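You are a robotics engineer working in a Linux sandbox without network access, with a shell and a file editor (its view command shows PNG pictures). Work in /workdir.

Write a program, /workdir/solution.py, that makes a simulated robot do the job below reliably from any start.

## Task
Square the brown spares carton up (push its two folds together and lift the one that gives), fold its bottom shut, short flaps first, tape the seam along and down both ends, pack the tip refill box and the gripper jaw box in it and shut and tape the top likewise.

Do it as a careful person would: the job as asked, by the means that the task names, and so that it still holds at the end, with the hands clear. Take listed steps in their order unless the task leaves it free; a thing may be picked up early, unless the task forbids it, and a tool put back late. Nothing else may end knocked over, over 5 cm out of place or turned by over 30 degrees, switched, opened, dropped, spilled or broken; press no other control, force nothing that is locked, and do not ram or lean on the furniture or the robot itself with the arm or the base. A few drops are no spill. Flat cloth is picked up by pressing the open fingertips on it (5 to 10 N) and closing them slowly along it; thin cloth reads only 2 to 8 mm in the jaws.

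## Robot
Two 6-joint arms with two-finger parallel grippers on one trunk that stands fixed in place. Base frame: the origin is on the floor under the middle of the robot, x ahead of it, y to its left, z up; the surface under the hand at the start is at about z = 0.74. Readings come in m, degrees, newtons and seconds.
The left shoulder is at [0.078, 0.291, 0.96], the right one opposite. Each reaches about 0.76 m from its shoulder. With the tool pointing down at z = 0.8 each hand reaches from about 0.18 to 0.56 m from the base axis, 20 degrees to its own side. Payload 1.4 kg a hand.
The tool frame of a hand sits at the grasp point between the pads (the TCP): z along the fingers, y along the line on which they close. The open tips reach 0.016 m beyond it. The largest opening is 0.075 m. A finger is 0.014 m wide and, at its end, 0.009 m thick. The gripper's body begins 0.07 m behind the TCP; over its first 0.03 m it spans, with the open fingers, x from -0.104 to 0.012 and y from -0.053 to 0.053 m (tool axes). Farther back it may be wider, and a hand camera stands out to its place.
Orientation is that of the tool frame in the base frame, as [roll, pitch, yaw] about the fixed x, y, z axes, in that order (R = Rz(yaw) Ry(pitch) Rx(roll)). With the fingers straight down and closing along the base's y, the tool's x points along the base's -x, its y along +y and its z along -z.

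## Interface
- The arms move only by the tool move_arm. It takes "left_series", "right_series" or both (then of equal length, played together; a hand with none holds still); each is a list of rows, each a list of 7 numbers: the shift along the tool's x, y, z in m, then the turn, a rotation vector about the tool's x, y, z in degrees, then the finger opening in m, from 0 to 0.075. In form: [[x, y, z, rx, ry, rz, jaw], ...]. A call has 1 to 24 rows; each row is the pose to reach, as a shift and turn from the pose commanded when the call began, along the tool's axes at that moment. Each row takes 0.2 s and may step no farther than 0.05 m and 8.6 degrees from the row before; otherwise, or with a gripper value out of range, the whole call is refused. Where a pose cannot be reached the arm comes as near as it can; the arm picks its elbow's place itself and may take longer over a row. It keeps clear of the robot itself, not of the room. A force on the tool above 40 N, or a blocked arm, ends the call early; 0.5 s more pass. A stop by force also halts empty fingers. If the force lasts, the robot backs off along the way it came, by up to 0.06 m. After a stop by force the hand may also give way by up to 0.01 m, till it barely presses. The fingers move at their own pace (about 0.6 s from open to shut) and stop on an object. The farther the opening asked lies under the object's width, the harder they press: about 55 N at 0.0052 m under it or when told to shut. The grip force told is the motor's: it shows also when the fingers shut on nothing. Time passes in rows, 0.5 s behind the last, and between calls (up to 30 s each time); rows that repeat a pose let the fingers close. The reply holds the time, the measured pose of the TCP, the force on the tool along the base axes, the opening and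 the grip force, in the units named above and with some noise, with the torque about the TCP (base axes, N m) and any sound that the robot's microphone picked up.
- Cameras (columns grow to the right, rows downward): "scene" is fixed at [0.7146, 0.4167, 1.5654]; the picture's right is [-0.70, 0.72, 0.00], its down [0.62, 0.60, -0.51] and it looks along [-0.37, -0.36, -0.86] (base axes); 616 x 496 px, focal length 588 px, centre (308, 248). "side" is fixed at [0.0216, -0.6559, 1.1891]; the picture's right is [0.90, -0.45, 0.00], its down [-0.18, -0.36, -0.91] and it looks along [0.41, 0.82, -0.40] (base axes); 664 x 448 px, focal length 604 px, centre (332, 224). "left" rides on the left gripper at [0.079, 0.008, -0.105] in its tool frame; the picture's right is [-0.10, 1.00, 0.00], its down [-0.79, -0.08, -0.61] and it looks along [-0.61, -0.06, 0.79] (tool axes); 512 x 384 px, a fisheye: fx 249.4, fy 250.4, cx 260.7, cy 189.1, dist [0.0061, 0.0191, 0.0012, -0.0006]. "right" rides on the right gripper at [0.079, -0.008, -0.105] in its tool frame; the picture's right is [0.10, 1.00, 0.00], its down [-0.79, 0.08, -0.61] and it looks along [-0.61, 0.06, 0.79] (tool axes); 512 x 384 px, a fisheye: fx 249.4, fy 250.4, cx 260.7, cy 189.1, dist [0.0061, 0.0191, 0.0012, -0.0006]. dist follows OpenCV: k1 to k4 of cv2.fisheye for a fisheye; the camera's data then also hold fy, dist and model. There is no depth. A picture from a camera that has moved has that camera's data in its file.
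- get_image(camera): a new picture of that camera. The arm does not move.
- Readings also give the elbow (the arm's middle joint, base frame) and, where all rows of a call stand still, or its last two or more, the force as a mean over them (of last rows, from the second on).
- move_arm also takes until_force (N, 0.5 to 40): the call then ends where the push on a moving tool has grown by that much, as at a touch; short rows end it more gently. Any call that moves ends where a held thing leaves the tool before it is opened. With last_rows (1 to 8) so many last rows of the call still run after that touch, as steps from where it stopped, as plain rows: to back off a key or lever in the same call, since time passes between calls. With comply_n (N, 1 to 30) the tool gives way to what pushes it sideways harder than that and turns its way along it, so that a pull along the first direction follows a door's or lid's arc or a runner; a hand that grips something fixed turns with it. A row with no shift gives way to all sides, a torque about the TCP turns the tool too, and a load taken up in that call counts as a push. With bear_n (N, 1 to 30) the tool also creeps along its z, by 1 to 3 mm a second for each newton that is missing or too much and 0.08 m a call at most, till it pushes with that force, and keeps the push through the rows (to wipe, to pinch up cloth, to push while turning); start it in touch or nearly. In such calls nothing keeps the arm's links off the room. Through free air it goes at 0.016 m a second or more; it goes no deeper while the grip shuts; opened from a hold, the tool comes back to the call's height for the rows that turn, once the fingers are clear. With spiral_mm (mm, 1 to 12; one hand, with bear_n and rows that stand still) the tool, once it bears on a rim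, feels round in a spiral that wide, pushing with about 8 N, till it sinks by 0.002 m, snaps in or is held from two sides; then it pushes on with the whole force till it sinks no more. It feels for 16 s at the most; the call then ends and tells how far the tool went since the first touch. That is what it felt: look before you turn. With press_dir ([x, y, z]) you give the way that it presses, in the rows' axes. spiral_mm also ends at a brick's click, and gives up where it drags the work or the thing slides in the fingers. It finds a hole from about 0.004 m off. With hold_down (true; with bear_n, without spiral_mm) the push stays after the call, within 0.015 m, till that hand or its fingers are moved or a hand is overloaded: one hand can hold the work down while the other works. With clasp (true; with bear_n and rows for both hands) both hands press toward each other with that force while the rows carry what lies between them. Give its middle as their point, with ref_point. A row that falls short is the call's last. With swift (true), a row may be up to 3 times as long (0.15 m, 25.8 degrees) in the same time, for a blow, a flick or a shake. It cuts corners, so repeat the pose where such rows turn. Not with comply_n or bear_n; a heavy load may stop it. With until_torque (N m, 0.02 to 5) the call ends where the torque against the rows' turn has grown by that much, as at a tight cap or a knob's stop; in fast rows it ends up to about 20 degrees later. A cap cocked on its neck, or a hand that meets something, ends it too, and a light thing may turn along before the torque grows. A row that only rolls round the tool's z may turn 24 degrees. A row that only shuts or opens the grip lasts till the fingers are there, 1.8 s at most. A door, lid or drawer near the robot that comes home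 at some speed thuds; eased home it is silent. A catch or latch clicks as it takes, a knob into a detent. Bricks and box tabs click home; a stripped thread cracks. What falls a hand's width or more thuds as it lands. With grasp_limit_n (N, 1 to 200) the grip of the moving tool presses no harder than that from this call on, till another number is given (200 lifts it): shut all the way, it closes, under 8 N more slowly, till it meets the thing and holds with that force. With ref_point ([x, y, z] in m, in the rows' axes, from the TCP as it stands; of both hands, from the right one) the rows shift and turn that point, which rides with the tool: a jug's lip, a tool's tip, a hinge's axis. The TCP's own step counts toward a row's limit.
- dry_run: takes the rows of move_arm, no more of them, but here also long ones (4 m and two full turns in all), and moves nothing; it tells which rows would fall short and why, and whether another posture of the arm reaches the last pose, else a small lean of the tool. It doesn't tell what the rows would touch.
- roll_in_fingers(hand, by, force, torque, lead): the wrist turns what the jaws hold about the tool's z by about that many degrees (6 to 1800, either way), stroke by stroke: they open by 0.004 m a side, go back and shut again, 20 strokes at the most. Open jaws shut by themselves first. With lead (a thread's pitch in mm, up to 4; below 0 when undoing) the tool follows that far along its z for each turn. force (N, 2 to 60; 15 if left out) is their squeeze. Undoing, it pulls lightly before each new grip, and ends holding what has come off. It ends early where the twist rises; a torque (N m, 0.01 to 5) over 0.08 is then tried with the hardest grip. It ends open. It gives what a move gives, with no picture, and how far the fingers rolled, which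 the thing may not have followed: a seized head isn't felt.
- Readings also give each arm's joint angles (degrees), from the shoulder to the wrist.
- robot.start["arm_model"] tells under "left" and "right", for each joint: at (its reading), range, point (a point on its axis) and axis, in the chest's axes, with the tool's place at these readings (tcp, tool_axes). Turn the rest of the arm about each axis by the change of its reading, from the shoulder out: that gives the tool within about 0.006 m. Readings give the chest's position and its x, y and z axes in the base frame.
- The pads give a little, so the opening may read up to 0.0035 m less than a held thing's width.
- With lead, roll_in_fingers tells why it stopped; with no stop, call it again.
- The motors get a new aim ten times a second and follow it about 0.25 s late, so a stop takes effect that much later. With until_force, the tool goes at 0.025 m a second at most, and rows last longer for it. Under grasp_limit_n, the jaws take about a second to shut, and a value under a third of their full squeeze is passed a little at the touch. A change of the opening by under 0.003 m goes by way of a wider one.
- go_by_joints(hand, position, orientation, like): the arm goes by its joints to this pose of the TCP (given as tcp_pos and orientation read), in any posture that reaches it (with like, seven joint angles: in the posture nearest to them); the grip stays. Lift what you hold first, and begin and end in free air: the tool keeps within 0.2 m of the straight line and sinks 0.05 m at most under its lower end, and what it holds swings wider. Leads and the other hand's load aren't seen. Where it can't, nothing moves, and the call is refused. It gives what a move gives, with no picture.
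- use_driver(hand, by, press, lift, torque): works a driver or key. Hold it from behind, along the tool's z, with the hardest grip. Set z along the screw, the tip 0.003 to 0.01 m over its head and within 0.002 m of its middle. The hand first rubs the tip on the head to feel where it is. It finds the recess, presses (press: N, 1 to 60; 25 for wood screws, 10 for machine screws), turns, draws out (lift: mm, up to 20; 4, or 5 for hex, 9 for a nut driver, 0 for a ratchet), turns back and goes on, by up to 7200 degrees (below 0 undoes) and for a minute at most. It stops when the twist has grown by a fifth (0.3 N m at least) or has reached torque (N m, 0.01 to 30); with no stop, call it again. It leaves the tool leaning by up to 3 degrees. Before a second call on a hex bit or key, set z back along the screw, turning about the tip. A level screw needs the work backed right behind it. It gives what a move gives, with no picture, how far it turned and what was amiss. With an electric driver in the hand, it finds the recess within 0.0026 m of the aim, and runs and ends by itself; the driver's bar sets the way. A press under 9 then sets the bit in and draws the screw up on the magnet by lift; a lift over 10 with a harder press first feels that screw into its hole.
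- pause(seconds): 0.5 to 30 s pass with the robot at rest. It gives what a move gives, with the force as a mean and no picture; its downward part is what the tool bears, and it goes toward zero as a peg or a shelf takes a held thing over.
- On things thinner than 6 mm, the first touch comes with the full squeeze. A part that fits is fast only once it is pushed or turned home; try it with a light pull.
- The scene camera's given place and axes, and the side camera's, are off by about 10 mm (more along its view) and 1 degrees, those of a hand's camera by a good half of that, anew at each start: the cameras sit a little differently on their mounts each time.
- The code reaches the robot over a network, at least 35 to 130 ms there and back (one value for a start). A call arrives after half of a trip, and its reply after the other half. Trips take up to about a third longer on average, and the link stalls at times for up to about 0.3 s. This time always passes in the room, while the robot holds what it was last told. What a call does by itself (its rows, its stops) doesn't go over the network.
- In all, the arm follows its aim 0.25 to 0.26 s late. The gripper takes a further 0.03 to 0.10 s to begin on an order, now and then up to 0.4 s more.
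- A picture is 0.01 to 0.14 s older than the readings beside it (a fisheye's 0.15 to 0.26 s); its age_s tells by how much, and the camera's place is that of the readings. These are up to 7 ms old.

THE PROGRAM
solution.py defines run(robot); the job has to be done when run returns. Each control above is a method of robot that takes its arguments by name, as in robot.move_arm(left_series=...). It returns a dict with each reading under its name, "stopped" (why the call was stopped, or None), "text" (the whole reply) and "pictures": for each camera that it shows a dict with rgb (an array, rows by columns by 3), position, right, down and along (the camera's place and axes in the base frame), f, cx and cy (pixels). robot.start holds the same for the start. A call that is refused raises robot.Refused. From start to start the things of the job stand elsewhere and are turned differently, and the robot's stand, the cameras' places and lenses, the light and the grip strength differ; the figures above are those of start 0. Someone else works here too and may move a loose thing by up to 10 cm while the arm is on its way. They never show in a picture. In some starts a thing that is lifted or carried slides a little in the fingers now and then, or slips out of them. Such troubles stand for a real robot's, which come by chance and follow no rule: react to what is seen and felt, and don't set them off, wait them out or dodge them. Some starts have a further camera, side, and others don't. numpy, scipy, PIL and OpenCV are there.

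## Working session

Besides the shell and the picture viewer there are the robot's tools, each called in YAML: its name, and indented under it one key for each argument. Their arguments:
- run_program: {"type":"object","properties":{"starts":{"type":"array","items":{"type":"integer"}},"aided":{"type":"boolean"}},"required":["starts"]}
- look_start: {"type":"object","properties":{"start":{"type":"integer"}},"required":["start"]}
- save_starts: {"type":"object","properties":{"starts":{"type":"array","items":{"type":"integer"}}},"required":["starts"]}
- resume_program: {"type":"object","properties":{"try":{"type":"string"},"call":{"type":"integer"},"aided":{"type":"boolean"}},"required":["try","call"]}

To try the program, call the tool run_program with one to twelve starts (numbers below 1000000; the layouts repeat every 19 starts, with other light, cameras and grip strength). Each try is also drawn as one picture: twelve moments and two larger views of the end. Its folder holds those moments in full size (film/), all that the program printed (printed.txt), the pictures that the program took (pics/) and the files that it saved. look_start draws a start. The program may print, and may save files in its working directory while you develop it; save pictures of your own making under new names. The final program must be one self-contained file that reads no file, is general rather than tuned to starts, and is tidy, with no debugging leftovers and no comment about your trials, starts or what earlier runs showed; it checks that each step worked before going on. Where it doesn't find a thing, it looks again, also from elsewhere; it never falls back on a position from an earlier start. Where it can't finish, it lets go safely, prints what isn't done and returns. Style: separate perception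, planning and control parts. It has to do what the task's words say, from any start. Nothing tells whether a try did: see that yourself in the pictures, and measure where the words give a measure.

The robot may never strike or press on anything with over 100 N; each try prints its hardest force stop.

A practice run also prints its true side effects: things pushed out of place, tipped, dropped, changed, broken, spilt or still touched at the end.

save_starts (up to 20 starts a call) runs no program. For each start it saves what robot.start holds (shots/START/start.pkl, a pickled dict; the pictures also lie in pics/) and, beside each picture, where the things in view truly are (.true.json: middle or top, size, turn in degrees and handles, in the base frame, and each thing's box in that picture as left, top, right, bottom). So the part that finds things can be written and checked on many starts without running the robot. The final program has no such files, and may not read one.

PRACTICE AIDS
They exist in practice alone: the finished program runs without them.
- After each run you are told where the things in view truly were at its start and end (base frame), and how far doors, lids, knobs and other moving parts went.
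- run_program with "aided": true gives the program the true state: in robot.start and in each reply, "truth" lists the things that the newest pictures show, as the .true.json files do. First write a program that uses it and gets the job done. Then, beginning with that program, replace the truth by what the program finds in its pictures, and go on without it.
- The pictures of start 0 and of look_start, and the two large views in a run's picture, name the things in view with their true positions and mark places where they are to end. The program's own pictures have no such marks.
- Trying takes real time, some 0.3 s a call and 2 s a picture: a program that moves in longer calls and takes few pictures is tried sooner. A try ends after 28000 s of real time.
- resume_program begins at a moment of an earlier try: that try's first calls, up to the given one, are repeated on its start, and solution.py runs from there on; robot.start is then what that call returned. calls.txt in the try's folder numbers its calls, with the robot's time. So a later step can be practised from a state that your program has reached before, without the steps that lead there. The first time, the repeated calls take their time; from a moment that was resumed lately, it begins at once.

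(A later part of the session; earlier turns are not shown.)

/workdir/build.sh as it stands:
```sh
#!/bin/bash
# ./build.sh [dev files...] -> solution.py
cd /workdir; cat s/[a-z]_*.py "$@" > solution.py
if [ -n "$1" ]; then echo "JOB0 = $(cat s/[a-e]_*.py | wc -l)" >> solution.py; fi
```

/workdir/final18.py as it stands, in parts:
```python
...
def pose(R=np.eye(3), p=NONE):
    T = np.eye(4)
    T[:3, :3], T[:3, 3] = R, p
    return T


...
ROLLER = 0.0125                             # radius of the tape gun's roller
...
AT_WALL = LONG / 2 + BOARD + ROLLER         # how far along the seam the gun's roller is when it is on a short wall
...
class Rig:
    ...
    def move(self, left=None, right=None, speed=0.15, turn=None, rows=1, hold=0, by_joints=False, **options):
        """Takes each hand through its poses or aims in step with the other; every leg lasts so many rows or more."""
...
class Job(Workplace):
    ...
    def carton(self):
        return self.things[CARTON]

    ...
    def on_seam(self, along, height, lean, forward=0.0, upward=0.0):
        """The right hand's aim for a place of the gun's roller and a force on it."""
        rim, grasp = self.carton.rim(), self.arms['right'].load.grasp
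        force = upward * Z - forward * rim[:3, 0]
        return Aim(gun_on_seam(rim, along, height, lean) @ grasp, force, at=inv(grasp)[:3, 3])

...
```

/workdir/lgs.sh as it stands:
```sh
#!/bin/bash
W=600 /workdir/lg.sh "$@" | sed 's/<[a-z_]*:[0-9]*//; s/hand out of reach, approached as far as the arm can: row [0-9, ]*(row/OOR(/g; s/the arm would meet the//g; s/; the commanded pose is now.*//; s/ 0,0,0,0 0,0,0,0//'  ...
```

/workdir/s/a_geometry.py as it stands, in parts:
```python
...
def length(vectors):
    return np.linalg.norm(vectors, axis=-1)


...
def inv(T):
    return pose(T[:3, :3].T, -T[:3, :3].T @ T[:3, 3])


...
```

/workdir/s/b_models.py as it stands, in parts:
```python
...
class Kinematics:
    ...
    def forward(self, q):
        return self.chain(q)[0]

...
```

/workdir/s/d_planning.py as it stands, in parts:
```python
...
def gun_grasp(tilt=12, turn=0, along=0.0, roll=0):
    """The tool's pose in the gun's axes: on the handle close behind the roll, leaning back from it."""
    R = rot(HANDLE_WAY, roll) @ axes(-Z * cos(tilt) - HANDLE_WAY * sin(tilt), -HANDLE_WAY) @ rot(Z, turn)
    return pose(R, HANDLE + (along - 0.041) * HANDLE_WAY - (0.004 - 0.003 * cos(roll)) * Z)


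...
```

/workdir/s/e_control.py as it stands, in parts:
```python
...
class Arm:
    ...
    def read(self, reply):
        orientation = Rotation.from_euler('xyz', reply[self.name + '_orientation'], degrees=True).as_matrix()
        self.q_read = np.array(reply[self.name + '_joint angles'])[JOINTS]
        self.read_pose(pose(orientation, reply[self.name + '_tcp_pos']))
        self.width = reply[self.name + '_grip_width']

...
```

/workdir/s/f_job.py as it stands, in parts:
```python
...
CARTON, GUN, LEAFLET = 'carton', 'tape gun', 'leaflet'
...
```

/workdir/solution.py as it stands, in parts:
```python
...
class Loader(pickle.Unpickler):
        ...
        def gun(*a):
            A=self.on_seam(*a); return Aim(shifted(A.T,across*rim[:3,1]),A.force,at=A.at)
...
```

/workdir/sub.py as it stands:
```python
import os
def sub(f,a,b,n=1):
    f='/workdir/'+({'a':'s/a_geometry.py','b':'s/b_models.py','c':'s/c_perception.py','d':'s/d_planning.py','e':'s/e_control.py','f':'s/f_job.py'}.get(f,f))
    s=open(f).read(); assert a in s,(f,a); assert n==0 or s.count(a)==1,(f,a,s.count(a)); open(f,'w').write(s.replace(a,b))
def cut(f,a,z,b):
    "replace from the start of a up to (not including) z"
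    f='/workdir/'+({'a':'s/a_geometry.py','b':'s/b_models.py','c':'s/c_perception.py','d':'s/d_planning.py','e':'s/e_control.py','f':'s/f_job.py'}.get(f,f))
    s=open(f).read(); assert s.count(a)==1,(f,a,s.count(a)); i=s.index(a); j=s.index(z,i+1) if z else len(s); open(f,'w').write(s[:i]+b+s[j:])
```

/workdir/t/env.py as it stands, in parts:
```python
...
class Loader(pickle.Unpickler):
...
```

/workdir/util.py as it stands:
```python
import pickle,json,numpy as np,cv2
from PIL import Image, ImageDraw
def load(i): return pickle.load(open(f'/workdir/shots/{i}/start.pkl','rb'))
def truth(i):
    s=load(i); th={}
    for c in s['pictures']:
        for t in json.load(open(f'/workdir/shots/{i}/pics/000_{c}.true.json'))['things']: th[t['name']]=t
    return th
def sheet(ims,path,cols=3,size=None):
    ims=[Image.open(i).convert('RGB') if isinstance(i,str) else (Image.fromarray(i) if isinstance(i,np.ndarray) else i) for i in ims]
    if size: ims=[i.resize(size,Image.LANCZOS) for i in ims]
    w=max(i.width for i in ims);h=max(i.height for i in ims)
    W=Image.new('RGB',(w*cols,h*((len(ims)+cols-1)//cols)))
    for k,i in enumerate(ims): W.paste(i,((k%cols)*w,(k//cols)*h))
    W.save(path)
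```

```bash
cd /workdir && ./build.sh; for d in runs/090*; do echo $d; grep -E " (tape|start_strip|run_strip|end_strip):[0-9]+.* r e\[|SWEEP|measure_grasp" $d/log.txt | grep -v -E "end_strip:(689|69)" | sed -E 's/<[a-z_]*:[0-9]*//; s/ w22//; s/heard: //; s/ +/ /g' | cut -c1-175; done
```

```text
runs/090_start56
[300] tape:641 r e[-2 1 0] F[ 0 0 -3] TRUE [138 -6 24] lean-10 side1.7 foot19 yaw209 EST [139 -1 18] lean-9 side0.2
[301] L29 measure_grasp:175 grasp 12/26 [0. 0. 0. 0. 0. 0.]
[313] start_strip:662 r e[ 1 -1 -6] F[ 2 0 -3] TRUE [132 -6 -70] lean-5 side2.4 foot-71 yaw-47 EST [135 -3 -74] lean-5 side0.8
[314] start_strip:663 r e[ 3 -1 -2] F[ 6 -3 -4] rip TRUE [120 -5 -64] lean-5 side2.2 foot-65 yaw-41 EST [125 2 -66] lean-5 side-0.1
[315] start_strip:664 r e[ 4 -2 -2] F[ 3 -2 -6] rip TRUE [120 -9 -24] lean-9 side2.7 foot-26 yaw-107 EST [126 1 -27] lean-8 side0.1
[316] start_strip:667 r e[ -4 1 -13] F[3 0 4] rip, rip TRUE [ 13 -13 -2] lean-21 side3.7 foot-29 yaw194 EST [18 -8 -9] lean-20 side1.9
[321] run_strip:677 r e[-2 1 -4] F[ 1 -1 3] rip, rip, rip TRUE [-95 -6 -4] lean47 side0.1 foot-7 yaw-0 EST [-94 0 -6] lean46 side-0.1
[324] end_strip:684 r e[ 5 -3 -3] F[-3 4 -4] TRUE [-123 -5 -32] lean48 side0.7 foot-35 yaw-1 EST [-115 -2 -28] lean48 side0.9
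[325] end_strip:687 r e[ 4 -3 0] F[-4 4 -2] rip TRUE [-123 -3 -60] lean47 side0.3 foot-63 yaw-1 EST [-115 -2 -57] lean48 side0.7
[470] L45 measure_grasp:175 grasp 19/21 [-4.9 0.4 4.1 -0.2 -1.9 -0.1]
[521] L51 measure_grasp:175 grasp 20/20 [-0.6 0. 3.9 0.1 -1.2 -0. ]
[654] tape:641 r e[-1 0 1] F[ 0 -1 -3] TRUE [136 -6 27] lean-10 side0.6 foot21 yaw201 EST [143 0 19] lean-9 side-0.2
[655] L65 measure_grasp:175 grasp 15/24 [-0.9 0.1 -0.7 0.3 2. 0.1]
[667] start_strip:662 r e[-2 0 0] F[-1 -1 -2] TRUE [128 -2 -64] lean-5 side0.2 foot-64 yaw10 EST [133 -2 -69] lean-5 side0.4
[668] start_strip:663 r e[ 1 -1 -1] F[ 6 -2 -4] rip TRUE [120 -1 -64] lean-5 side-0.3 foot-65 yaw6 EST [124 0 -66] lean-4 side-0.1
[669] start_strip:664 r e[3 0 0] F[ 4 -2 -6] rip TRUE [120 0 -23] lean-8 side-0.4 foot-24 yaw99 EST [126 3 -25] lean-7 side-0.4
[670] start_strip:667 r e[ -4 0 -12] F[2 0 4] rip, rip TRUE [13 -7 -2] lean-21 side0.9 foot-27 yaw183 EST [21 -7 -9] lean-20 side1.4
[675] run_strip:677 r e[-2 2 -4] F[ 1 -2 3] rip, rip TRUE [-94 0 -4] lean47 side-1.5 foot-7 yaw2 EST [-96 1 -7] lean46 side-0.1
[678] end_strip:684 r e[ 5 -4 -3] F[-3 4 -5] rip TRUE [-123 0 -32] lean47 side-1.7 foot-36 yaw2 EST [-115 -3 -29] lean47 side1.1
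[679] end_strip:687 r e[ 4 -3 -2] F[-4 3 -1] rip TRUE [-123 0 -62] lean47 side-1.6 foot-66 yaw2 EST [-116 -3 -59] lean48 side0.9
[718] L71 measure_grasp:175 grasp 10/26 [0. 0. 0. 0. 0. 0.]
[720] SWEEP 10 0 rip, rip [ 3 -1 4] [ -6 0 -14] TRUE [ 17 -12 -3] lean-21 side3.2 foot-30 yaw191 EST [ 18 -10 -11] lean-20 side1.9
[723] SWEEP 8 0 rip, rip [2 1 2] [ -7 1 -15] TRUE [ 12 -12 -1] lean-22 side3.1 foot-31 yaw191 EST [ 15 -9 -10] lean-21 side2.0
[726] SWEEP 6.5 0 rip, rip [3 0 0] [ -7 2 -14] TRUE [ 12 -12 -1] lean-22 side3.1 foot-31 yaw191 EST [ 15 -9 -10] lean-21 side2.0
[729] SWEEP 5 0 rip [2 0 0] [ -7 2 -14] TRUE [ 11 -10 -2] lean-23 side2.8 foot-31 yaw191 EST [ 13 -10 -9] lean-21 side2.1
[732] SWEEP 3.5 0 rip [ 2 0 -2] [ -8 4 -14] TRUE [ 7 -11 -1] lean-23 side3.1 foot-32 yaw192 EST [10 -9 -9] lean-22 side2.3
[735] SWEEP 13 0 rip, rip [3 0 8] [ -5 -2 -14] TRUE [ 19 -11 -3] lean-21 side2.7 foot-29 yaw190 EST [ 21 -10 -11] lean-20 side1.9
[738] SWEEP 10 -0.006 [ 2 -1 3] [ -6 0 -15] TRUE [ 13 -15 -2] lean-22 side2.3 foot-30 yaw190 EST [ 16 -16 -11] lean-21 side2.0
[741] SWEEP 10 0.006 rip, rip [ 2 -1 5] [ -5 0 -14] TRUE [16 -5 -2] lean-22 side2.7 foot-30 yaw191 EST [ 18 -4 -11] lean-20 side2.0
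[744] SWEEP 10 -0.012 [3 0 3] [ -7 0 -14] TRUE [ 14 -23 -2] lean-22 side2.7 foot-30 yaw190 EST [ 17 -22 -11] lean-21 side1.9
[747] SWEEP 10 0.012 rip, rip [3 0 4] [ -6 0 -15] TRUE [14 3 -2] lean-22 side2.3 foot-31 yaw191 EST [ 16 2 -11] lean-21 side2.0
[750] SWEEP 10 -0.018 [ 2 -2 4] [ -6 0 -15] TRUE [ 16 -28 -2] lean-22 side2.6 foot-30 yaw190 EST [ 17 -27 -11] lean-21 side1.8
[753] SWEEP 10 0.018 rip, rip [ 3 -2 5] [ -6 1 -15] TRUE [15 10 -3] lean-22 side2.0 foot-30 yaw190 EST [ 17 9 -11] lean-21 side1.9
[756] SWEEP 10 0 rip, rip [2 0 4] [ -6 0 -15] TRUE [ 15 -11 -2] lean-22 side2.8 foot-30 yaw190 EST [ 18 -10 -11] lean-20 side2.0
runs/090_start80
[296] tape:641 r e[-1 1 1] F[ 2 0 -3] TRUE [140 -4 24] lean-9 side0.7 foot21 yaw-147 EST [140 0 19] lean-9 side0.1
[297] L29 measure_grasp:175 grasp 21/23 [ 1.6 -0.3 -2.8 0. 0.7 -0.4]
[307] start_strip:662 r e[ 2 -2 -8] F[ 4 0 -3] TRUE [137 -6 -72] lean-5 side1.2 foot-72 yaw-30 EST [136 -5 -76] lean-5 side1.0
[308] start_strip:663 r e[ 3 1 -2] F[ 6 -2 -4] rip TRUE [120 -1 -63] lean-6 side0.3 foot-64 yaw-32 EST [122 1 -66] lean-5 side0.2
[309] start_strip:664 r e[ 2 -2 1] F[ 1 -3 -6] rip TRUE [121 -5 -19] lean-8 side0.2 foot-20 yaw-131 EST [124 0 -23] lean-8 side-0.1
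[310] start_strip:667 r e[ -1 -1 -14] F[3 0 4] rip, rip TRUE [17 -7 -2] lean-21 side1.6 foot-28 yaw189 EST [ 23 -8 -11] lean-20 side2.0
[315] run_strip:677 r e[-3 2 -5] F[1 0 3] rip, rip TRUE [-98 2 -4] lean47 side0.2 foot-8 yaw-1 EST [-97 1 -8] lean46 side-0.2
[318] end_strip:684 r e[ 6 -4 -3] F[-3 4 -5] TRUE [-123 2 -30] lean47 side0.7 foot-34 yaw-2 EST [-112 -5 -27] lean48 side1.3
[319] end_strip:687 r e[ 5 -4 -3] F[-4 3 -1] rip, rip TRUE [-123 2 -61] lean47 side0.7 foot-65 yaw-1 EST [-112 -5 -59] lean48 side1.1
[454] L45 measure_grasp:175 grasp 34/34 [-3.7 -0. -3.6 -0. 0.8 -1.8]
[502] L51 measure_grasp:175 grasp 21/21 [ 0.8 -0.5 1.8 -0.4 -0.2 -1.3]
[614] tape:641 r e[0 2 4] F[ 0 0 -4] TRUE [140 0 32] lean-9 side0.2 foot28 yaw206 EST [142 2 22] lean-8 side-0.2
[615] L63 measure_grasp:175 grasp 12/24 [0. 0. 0. 0. 0. 0.]
[628] start_strip:662 r e[ 2 -2 -2] F[ 1 0 -4] TRUE [137 -8 -62] lean-5 side1.9 foot-64 yaw-31 EST [138 -3 -70] lean-5 side0.8
[629] start_strip:663 r e[ 2 1 -3] F[ 6 -3 -5] rip TRUE [122 -6 -63] lean-5 side1.7 foot-64 yaw-36 EST [122 2 -68] lean-5 side0.0
[630] start_strip:664 r e[ 3 1 -1] F[ 5 -2 -6] rip TRUE [121 -6 -21] lean-8 side1.4 foot-23 yaw-101 EST [124 3 -26] lean-8 side-0.1
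[631] start_strip:667 r e[ -3 0 -15] F[1 0 2] rip, rip TRUE [ 18 -11 -2] lean-20 side2.8 foot-28 yaw193 EST [ 22 -8 -12] lean-20 side2.0
[636] run_strip:677 r e[-2 1 -6] F[ 0 -2 3] rip, rip TRUE [-97 -3 -4] lean47 side1.2 foot-8 yaw-1 EST [-96 0 -9] lean46 side-0.0
[639] end_strip:684 r e[ 6 -4 -5] F[-3 4 -4] rip TRUE [-123 0 -29] lean47 side0.9 foot-34 yaw-2 EST [-112 -4 -29] lean48 side1.1
[640] end_strip:687 r e[ 4 -3 -4] F[-4 3 -1] rip TRUE [-121 1 -56] lean49 side0.8 foot-62 yaw-1 EST [-113 -3 -58] lean49 side1.0
[680] L69 measure_grasp:175 grasp 16/24 [-3. -0.6 -1.8 -0.1 -0.2 -0.2]
[682] SWEEP 10 0 rip, rip [ 3 -1 4] [ -4 0 -16] TRUE [18 -4 -2] lean-21 side1.4 foot-29 yaw189 EST [ 19 -9 -12] lean-21 side2.2
[685] SWEEP 8 0 rip, rip [3 0 2] [ -4 1 -16] TRUE [16 -5 -2] lean-22 side1.7 foot-29 yaw189 EST [ 18 -9 -11] lean-21 side2.2
[688] SWEEP 6.5 0 rip, rip [3 1 1] [ -5 1 -16] TRUE [15 -5 -2] lean-22 side1.7 foot-31 yaw189 EST [ 15 -9 -11] lean-21 side2.3
[691] SWEEP 5 0 rip [ 4 0 -1] [ -6 3 -16] TRUE [13 -4 -3] lean-22 side1.8 foot-31 yaw189 EST [ 14 -8 -11] lean-21 side2.3
[694] SWEEP 3.5 0 snap, rip [ 2 0 -2] [ -5 2 -15] TRUE [14 -5 -3] lean-22 side1.8 foot-31 yaw188 EST [ 14 -8 -10] lean-21 side2.2
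[697] SWEEP 13 0 rip, rip [2 0 7] [ -5 -1 -17] TRUE [19 -7 -2] lean-21 side1.8 foot-29 yaw189 EST [ 20 -10 -13] lean-20 side2.4
[700] SWEEP 10 -0.006 rip, rip [3 1 4] [ -4 1 -16] TRUE [ 18 -11 -2] lean-21 side1.9 foot-29 yaw188 EST [ 18 -15 -12] lean-21 side2.3
[703] SWEEP 10 0.006 rip, rip [3 0 5] [ -5 0 -16] TRUE [17 -1 -2] lean-22 side2.2 foot-30 yaw189 EST [ 18 -4 -12] lean-21 side2.5
[706] SWEEP 10 -0.012 [2 0 3] [ -4 0 -16] TRUE [ 17 -17 -1] lean-22 side1.7 foot-29 yaw188 EST [ 19 -22 -12] lean-21 side2.3
[709] SWEEP 10 0.012 rip, rip [3 0 4] [ -4 0 -16] TRUE [18 8 -3] lean-21 side1.4 foot-30 yaw188 EST [ 18 3 -12] lean-21 side2.3
[712] SWEEP 10 -0.018 [ 1 -1 4] [ -3 -1 -16] TRUE [ 19 -22 -2] lean-21 side1.3 foot-29 yaw187 EST [ 20 -27 -12] lean-21 side2.0
[715] SWEEP 10 0.018 rip, rip [2 0 3] [ -3 0 -16] TRUE [17 13 -2] lean-22 side1.6 foot-29 yaw189 EST [ 20 8 -12] lean-21 side2.3
[718] SWEEP 10 0 rip, rip [2 0 4] [ -5 0 -17] TRUE [17 -4 -3] lean-21 side1.3 foot-30 yaw188 EST [ 17 -10 -12] lean-21 side2.3
```

```bash
cd /workdir && export OMP_NUM_THREADS=1; cat > t/drift.py <<'E'
exec(open('/workdir/t/env.py').read())
import collections
k=K['right']; G=gun_grasp(); S=collections.defaultdict(list)
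for d in sorted(sum((glob.glob(f'/workdir/runs/{a}*') for a in sys.argv[1:]),[])):
    try: M=Loader(open(d+'/moves.pkl','rb')).load()
    except Exception as e: continue
    seq=[m for m in M if m['h']=='right' and m['load']==GUN and m['w'].split(':')[0] in('start_strip','run_strip','end_strip')]
    for m in seq:
        A=k.forward(m['aim'])@inv(G); B=k.forward(m['q'])@inv(G); w=m['wrench'][:3]
        if length(w)<1: continue
        lean=np.degrees(np.arccos(A[2,1])); key=(m['w'].split(':')[0],round(lean),round(float(w[2])))
        S[key].append((-1000*(inv(A)@B)[2,3],d[-11:]))
for key,v in S.items():
    x=np.array([a for a,_ in v]); print(key,len(x),'mean %.1f sd %.1f min %.1f max %.1f'%(x.mean(),x.std(),x.min(),x.max()),min(v)[1])
E
python3 t/drift.py 083 084 088
```

```text
('start_strip', 8, 0) 11 mean 2.8 sd 1.0 min 0.7 max 3.9 084_start52
('start_strip', 8, 1) 14 mean 1.5 sd 1.6 min -1.0 max 3.9 084_start52
('start_strip', 18, -8) 12 mean -6.7 sd 1.8 min -10.0 max -4.0 084_start52
('run_strip', 47, -8) 20 mean 0.2 sd 1.3 min -2.8 max 2.4 084_start54
('end_strip', 47, 0) 20 mean -3.5 sd 1.7 min -7.6 max -1.3 084_start52
('end_strip', 47, -1) 20 mean -2.6 sd 1.8 min -5.9 max 0.3 084_start52
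('end_strip', 38, 0) 20 mean 0.5 sd 2.1 min -2.9 max 5.1 084_start52
('end_strip', 30, 0) 20 mean 1.2 sd 2.2 min -2.6 max 5.1 084_start57
('start_strip', 9, 0) 6 mean 2.5 sd 1.6 min 0.8 max 5.8 084_start53
('start_strip', 9, 1) 11 mean 1.5 sd 1.2 min -0.1 max 3.9 084_start55
('start_strip', 19, -8) 5 mean -7.1 sd 1.6 min -9.2 max -4.6 084_start57
('run_strip', 46, -8) 4 mean 0.5 sd 0.4 min 0.0 max 1.2 084_start58
('end_strip', 46, 0) 4 mean -5.0 sd 1.5 min -7.1 max -3.0 084_start57
('end_strip', 46, -1) 4 mean -4.4 sd 2.0 min -7.2 max -2.5 084_start57
('end_strip', 37, 0) 5 mean -0.9 sd 1.7 min -3.5 max 1.6 084_start57
('end_strip', 29, 0) 5 mean -0.9 sd 1.0 min -2.7 max -0.1 084_start57
('start_strip', 6, 0) 4 mean 1.9 sd 1.8 min 0.1 max 4.7 088_start75
('start_strip', 19, -10) 3 mean -7.2 sd 2.0 min -9.7 max -4.8 088_start75
('start_strip', 5, 0) 4 mean 1.0 sd 0.6 min 0.2 max 1.9 088_start76
('start_strip', 18, -10) 5 mean -6.3 sd 2.4 min -10.3 max -2.9 088_start76
('run_strip', 44, -8) 1 mean 1.4 sd 0.0 min 1.4 max 1.4 088_start75
('end_strip', 44, 0) 1 mean -1.7 sd 0.0 min -1.7 max -1.7 088_start75
('end_strip', 44, -1) 1 mean -1.2 sd 0.0 min -1.2 max -1.2 088_start75
```

```bash
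cd /workdir && export OMP_NUM_THREADS=1 && python3 - <<'E'
from sub import sub
sub('f','''    def on_seam(self, along, height, lean, forward=0.0, upward=0.0):
        """The right hand's aim for a place of the gun's roller and a force on it."""
        rim, grasp = self.carton.rim(), self.arms['right'].load.grasp
''','''    def on_seam(self, along, height, lean, forward=0.0, upward=0.0, across=0.0):
        """The right hand's aim for a place of the gun's roller and a force on it."""
        rim, grasp = self.carton.rim() @ pose(p=across * Y), self.arms['right'].load.grasp
''')
sub('f','''        rig.move(right=[gun(AT_WALL, -0.008, -8, 2, 1), gun(AT_WALL, 0.02, -8, 0, 1), gun(0.10, 0.02, -8),
                        gun(0.098, ROLLER, -8, 1, -10), gun(0.03, ROLLER, -18, 1.5, -10)], speed=0.04)
''','''        rig.move(right=[gun(AT_WALL, -0.008, -8, 2, 1), gun(AT_WALL, 0.02, -8, 0, 1), gun(0.10, 0.02, -8, across=SWERVE),
                        gun(0.098, ROLLER, -8, 1, -10, SWERVE), gun(0.03, ROLLER, -18, 1.5, -10, SWERVE)], speed=0.04)
'''.replace("gun(AT_WALL, 0.02, -8, 0, 1), gun(0.10, 0.02, -8, across=SWERVE),\n                        gun(0.098, ROLLER, -8, 1, -10, SWERVE), gun(0.03,","gun(AT_WALL, 0.02, -8, 0, 1),\n                        gun(0.10, 0.02, -8, across=SWERVE), gun(0.098, ROLLER, -8, 1, -10, SWERVE),\n                        gun(0.03,"))
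sub('f',"gun(-0.04, ROLLER, 18, 1.5, -9.5)","gun(-0.04, ROLLER, 18, 1.5, -9.5, SWERVE / 2)")
sub('d',"RELAXED = np.array(","SWERVE = 0.008                              # how far the soft wrist lets the upright gun's roller stray when pressed\nRELAXED = np.array(")
E
./build.sh && python3 -m py_compile solution.py && diff final18.py solution.py | grep '^>' ; md5sum solution.py; awk 'length>120' solution.py | wc -l; timeout 400 python3 t/mock.py 4 2>&1 | grep -E "strip|Gave|packed|Error" | cut -c1-200
```

```text
> SWERVE = 0.008                              # how far the soft wrist lets the upright gun's roller stray when pressed
>         spheres = placed_spheres(gun_on_seam(shifted(place, 0.105 * Z), 0.135, -0.06, -5), GUN_SPHERES)
>                 print(f'A step was interrupted: {reason}.')
>     def on_seam(self, along, height, lean, forward=0.0, upward=0.0, across=0.0):
>         rim, grasp = self.carton.rim() @ pose(p=across * Y), self.arms['right'].load.grasp
>             rig.move(right=[gun(0.138, -0.01, -8), gun(0.135, -0.056, -5)], speed=0.06)
>             rig.move(right=[gun(AT_WALL, -0.055, -5), gun(AT_WALL, -0.052, -5, push)], speed=0.04, hold=3)
>         rig.move(right=[gun(AT_WALL, -0.008, -8, 2, 1), gun(AT_WALL, 0.02, -8, 0, 1),
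>                         gun(0.10, 0.02, -8, across=SWERVE), gun(0.098, ROLLER, -8, 1, -10, SWERVE),
>                         gun(0.03, ROLLER, -18, 1.5, -10, SWERVE)], speed=0.04)
>         rig.move(right=[gun(-0.04, ROLLER, 18, 1.5, -9.5, SWERVE / 2), gun(-0.09, ROLLER, lean, 1.5, -8)], speed=0.04)
>         rig.move(right=gun(-AT_WALL, -0.046, lean, -5.5, -1), speed=0.03)
>             rig.move(right=gun(-AT_WALL, -0.046, lean, -4), speed=0.04)
>         rig.move(right=[gun(-AT_WALL, -0.046, lean), gun(-0.136, -0.044, lean), gun(-0.138, -0.04, 35)], speed=0.06)
>         """Looks whether the flaps stay shut and tape lies along the seam and down both ends.
> 
>         What still seems bare under a third strip is more likely to be glare.
>         """
>         pictures, least = [], np.array([0.65, 0.9, 0.65]) if self.poor_strips < 2 else 0.4
f6ead48028aaf44566e4362f109f61b5  solution.py
0
== 4  shift tip refill box -20,60,15; shift gripper jaw box -40,-80,15; shift tape gun 0,-160,0;The carton is packed, shut and taped.
   end_strip:685<tape:647 right near stand 13
```

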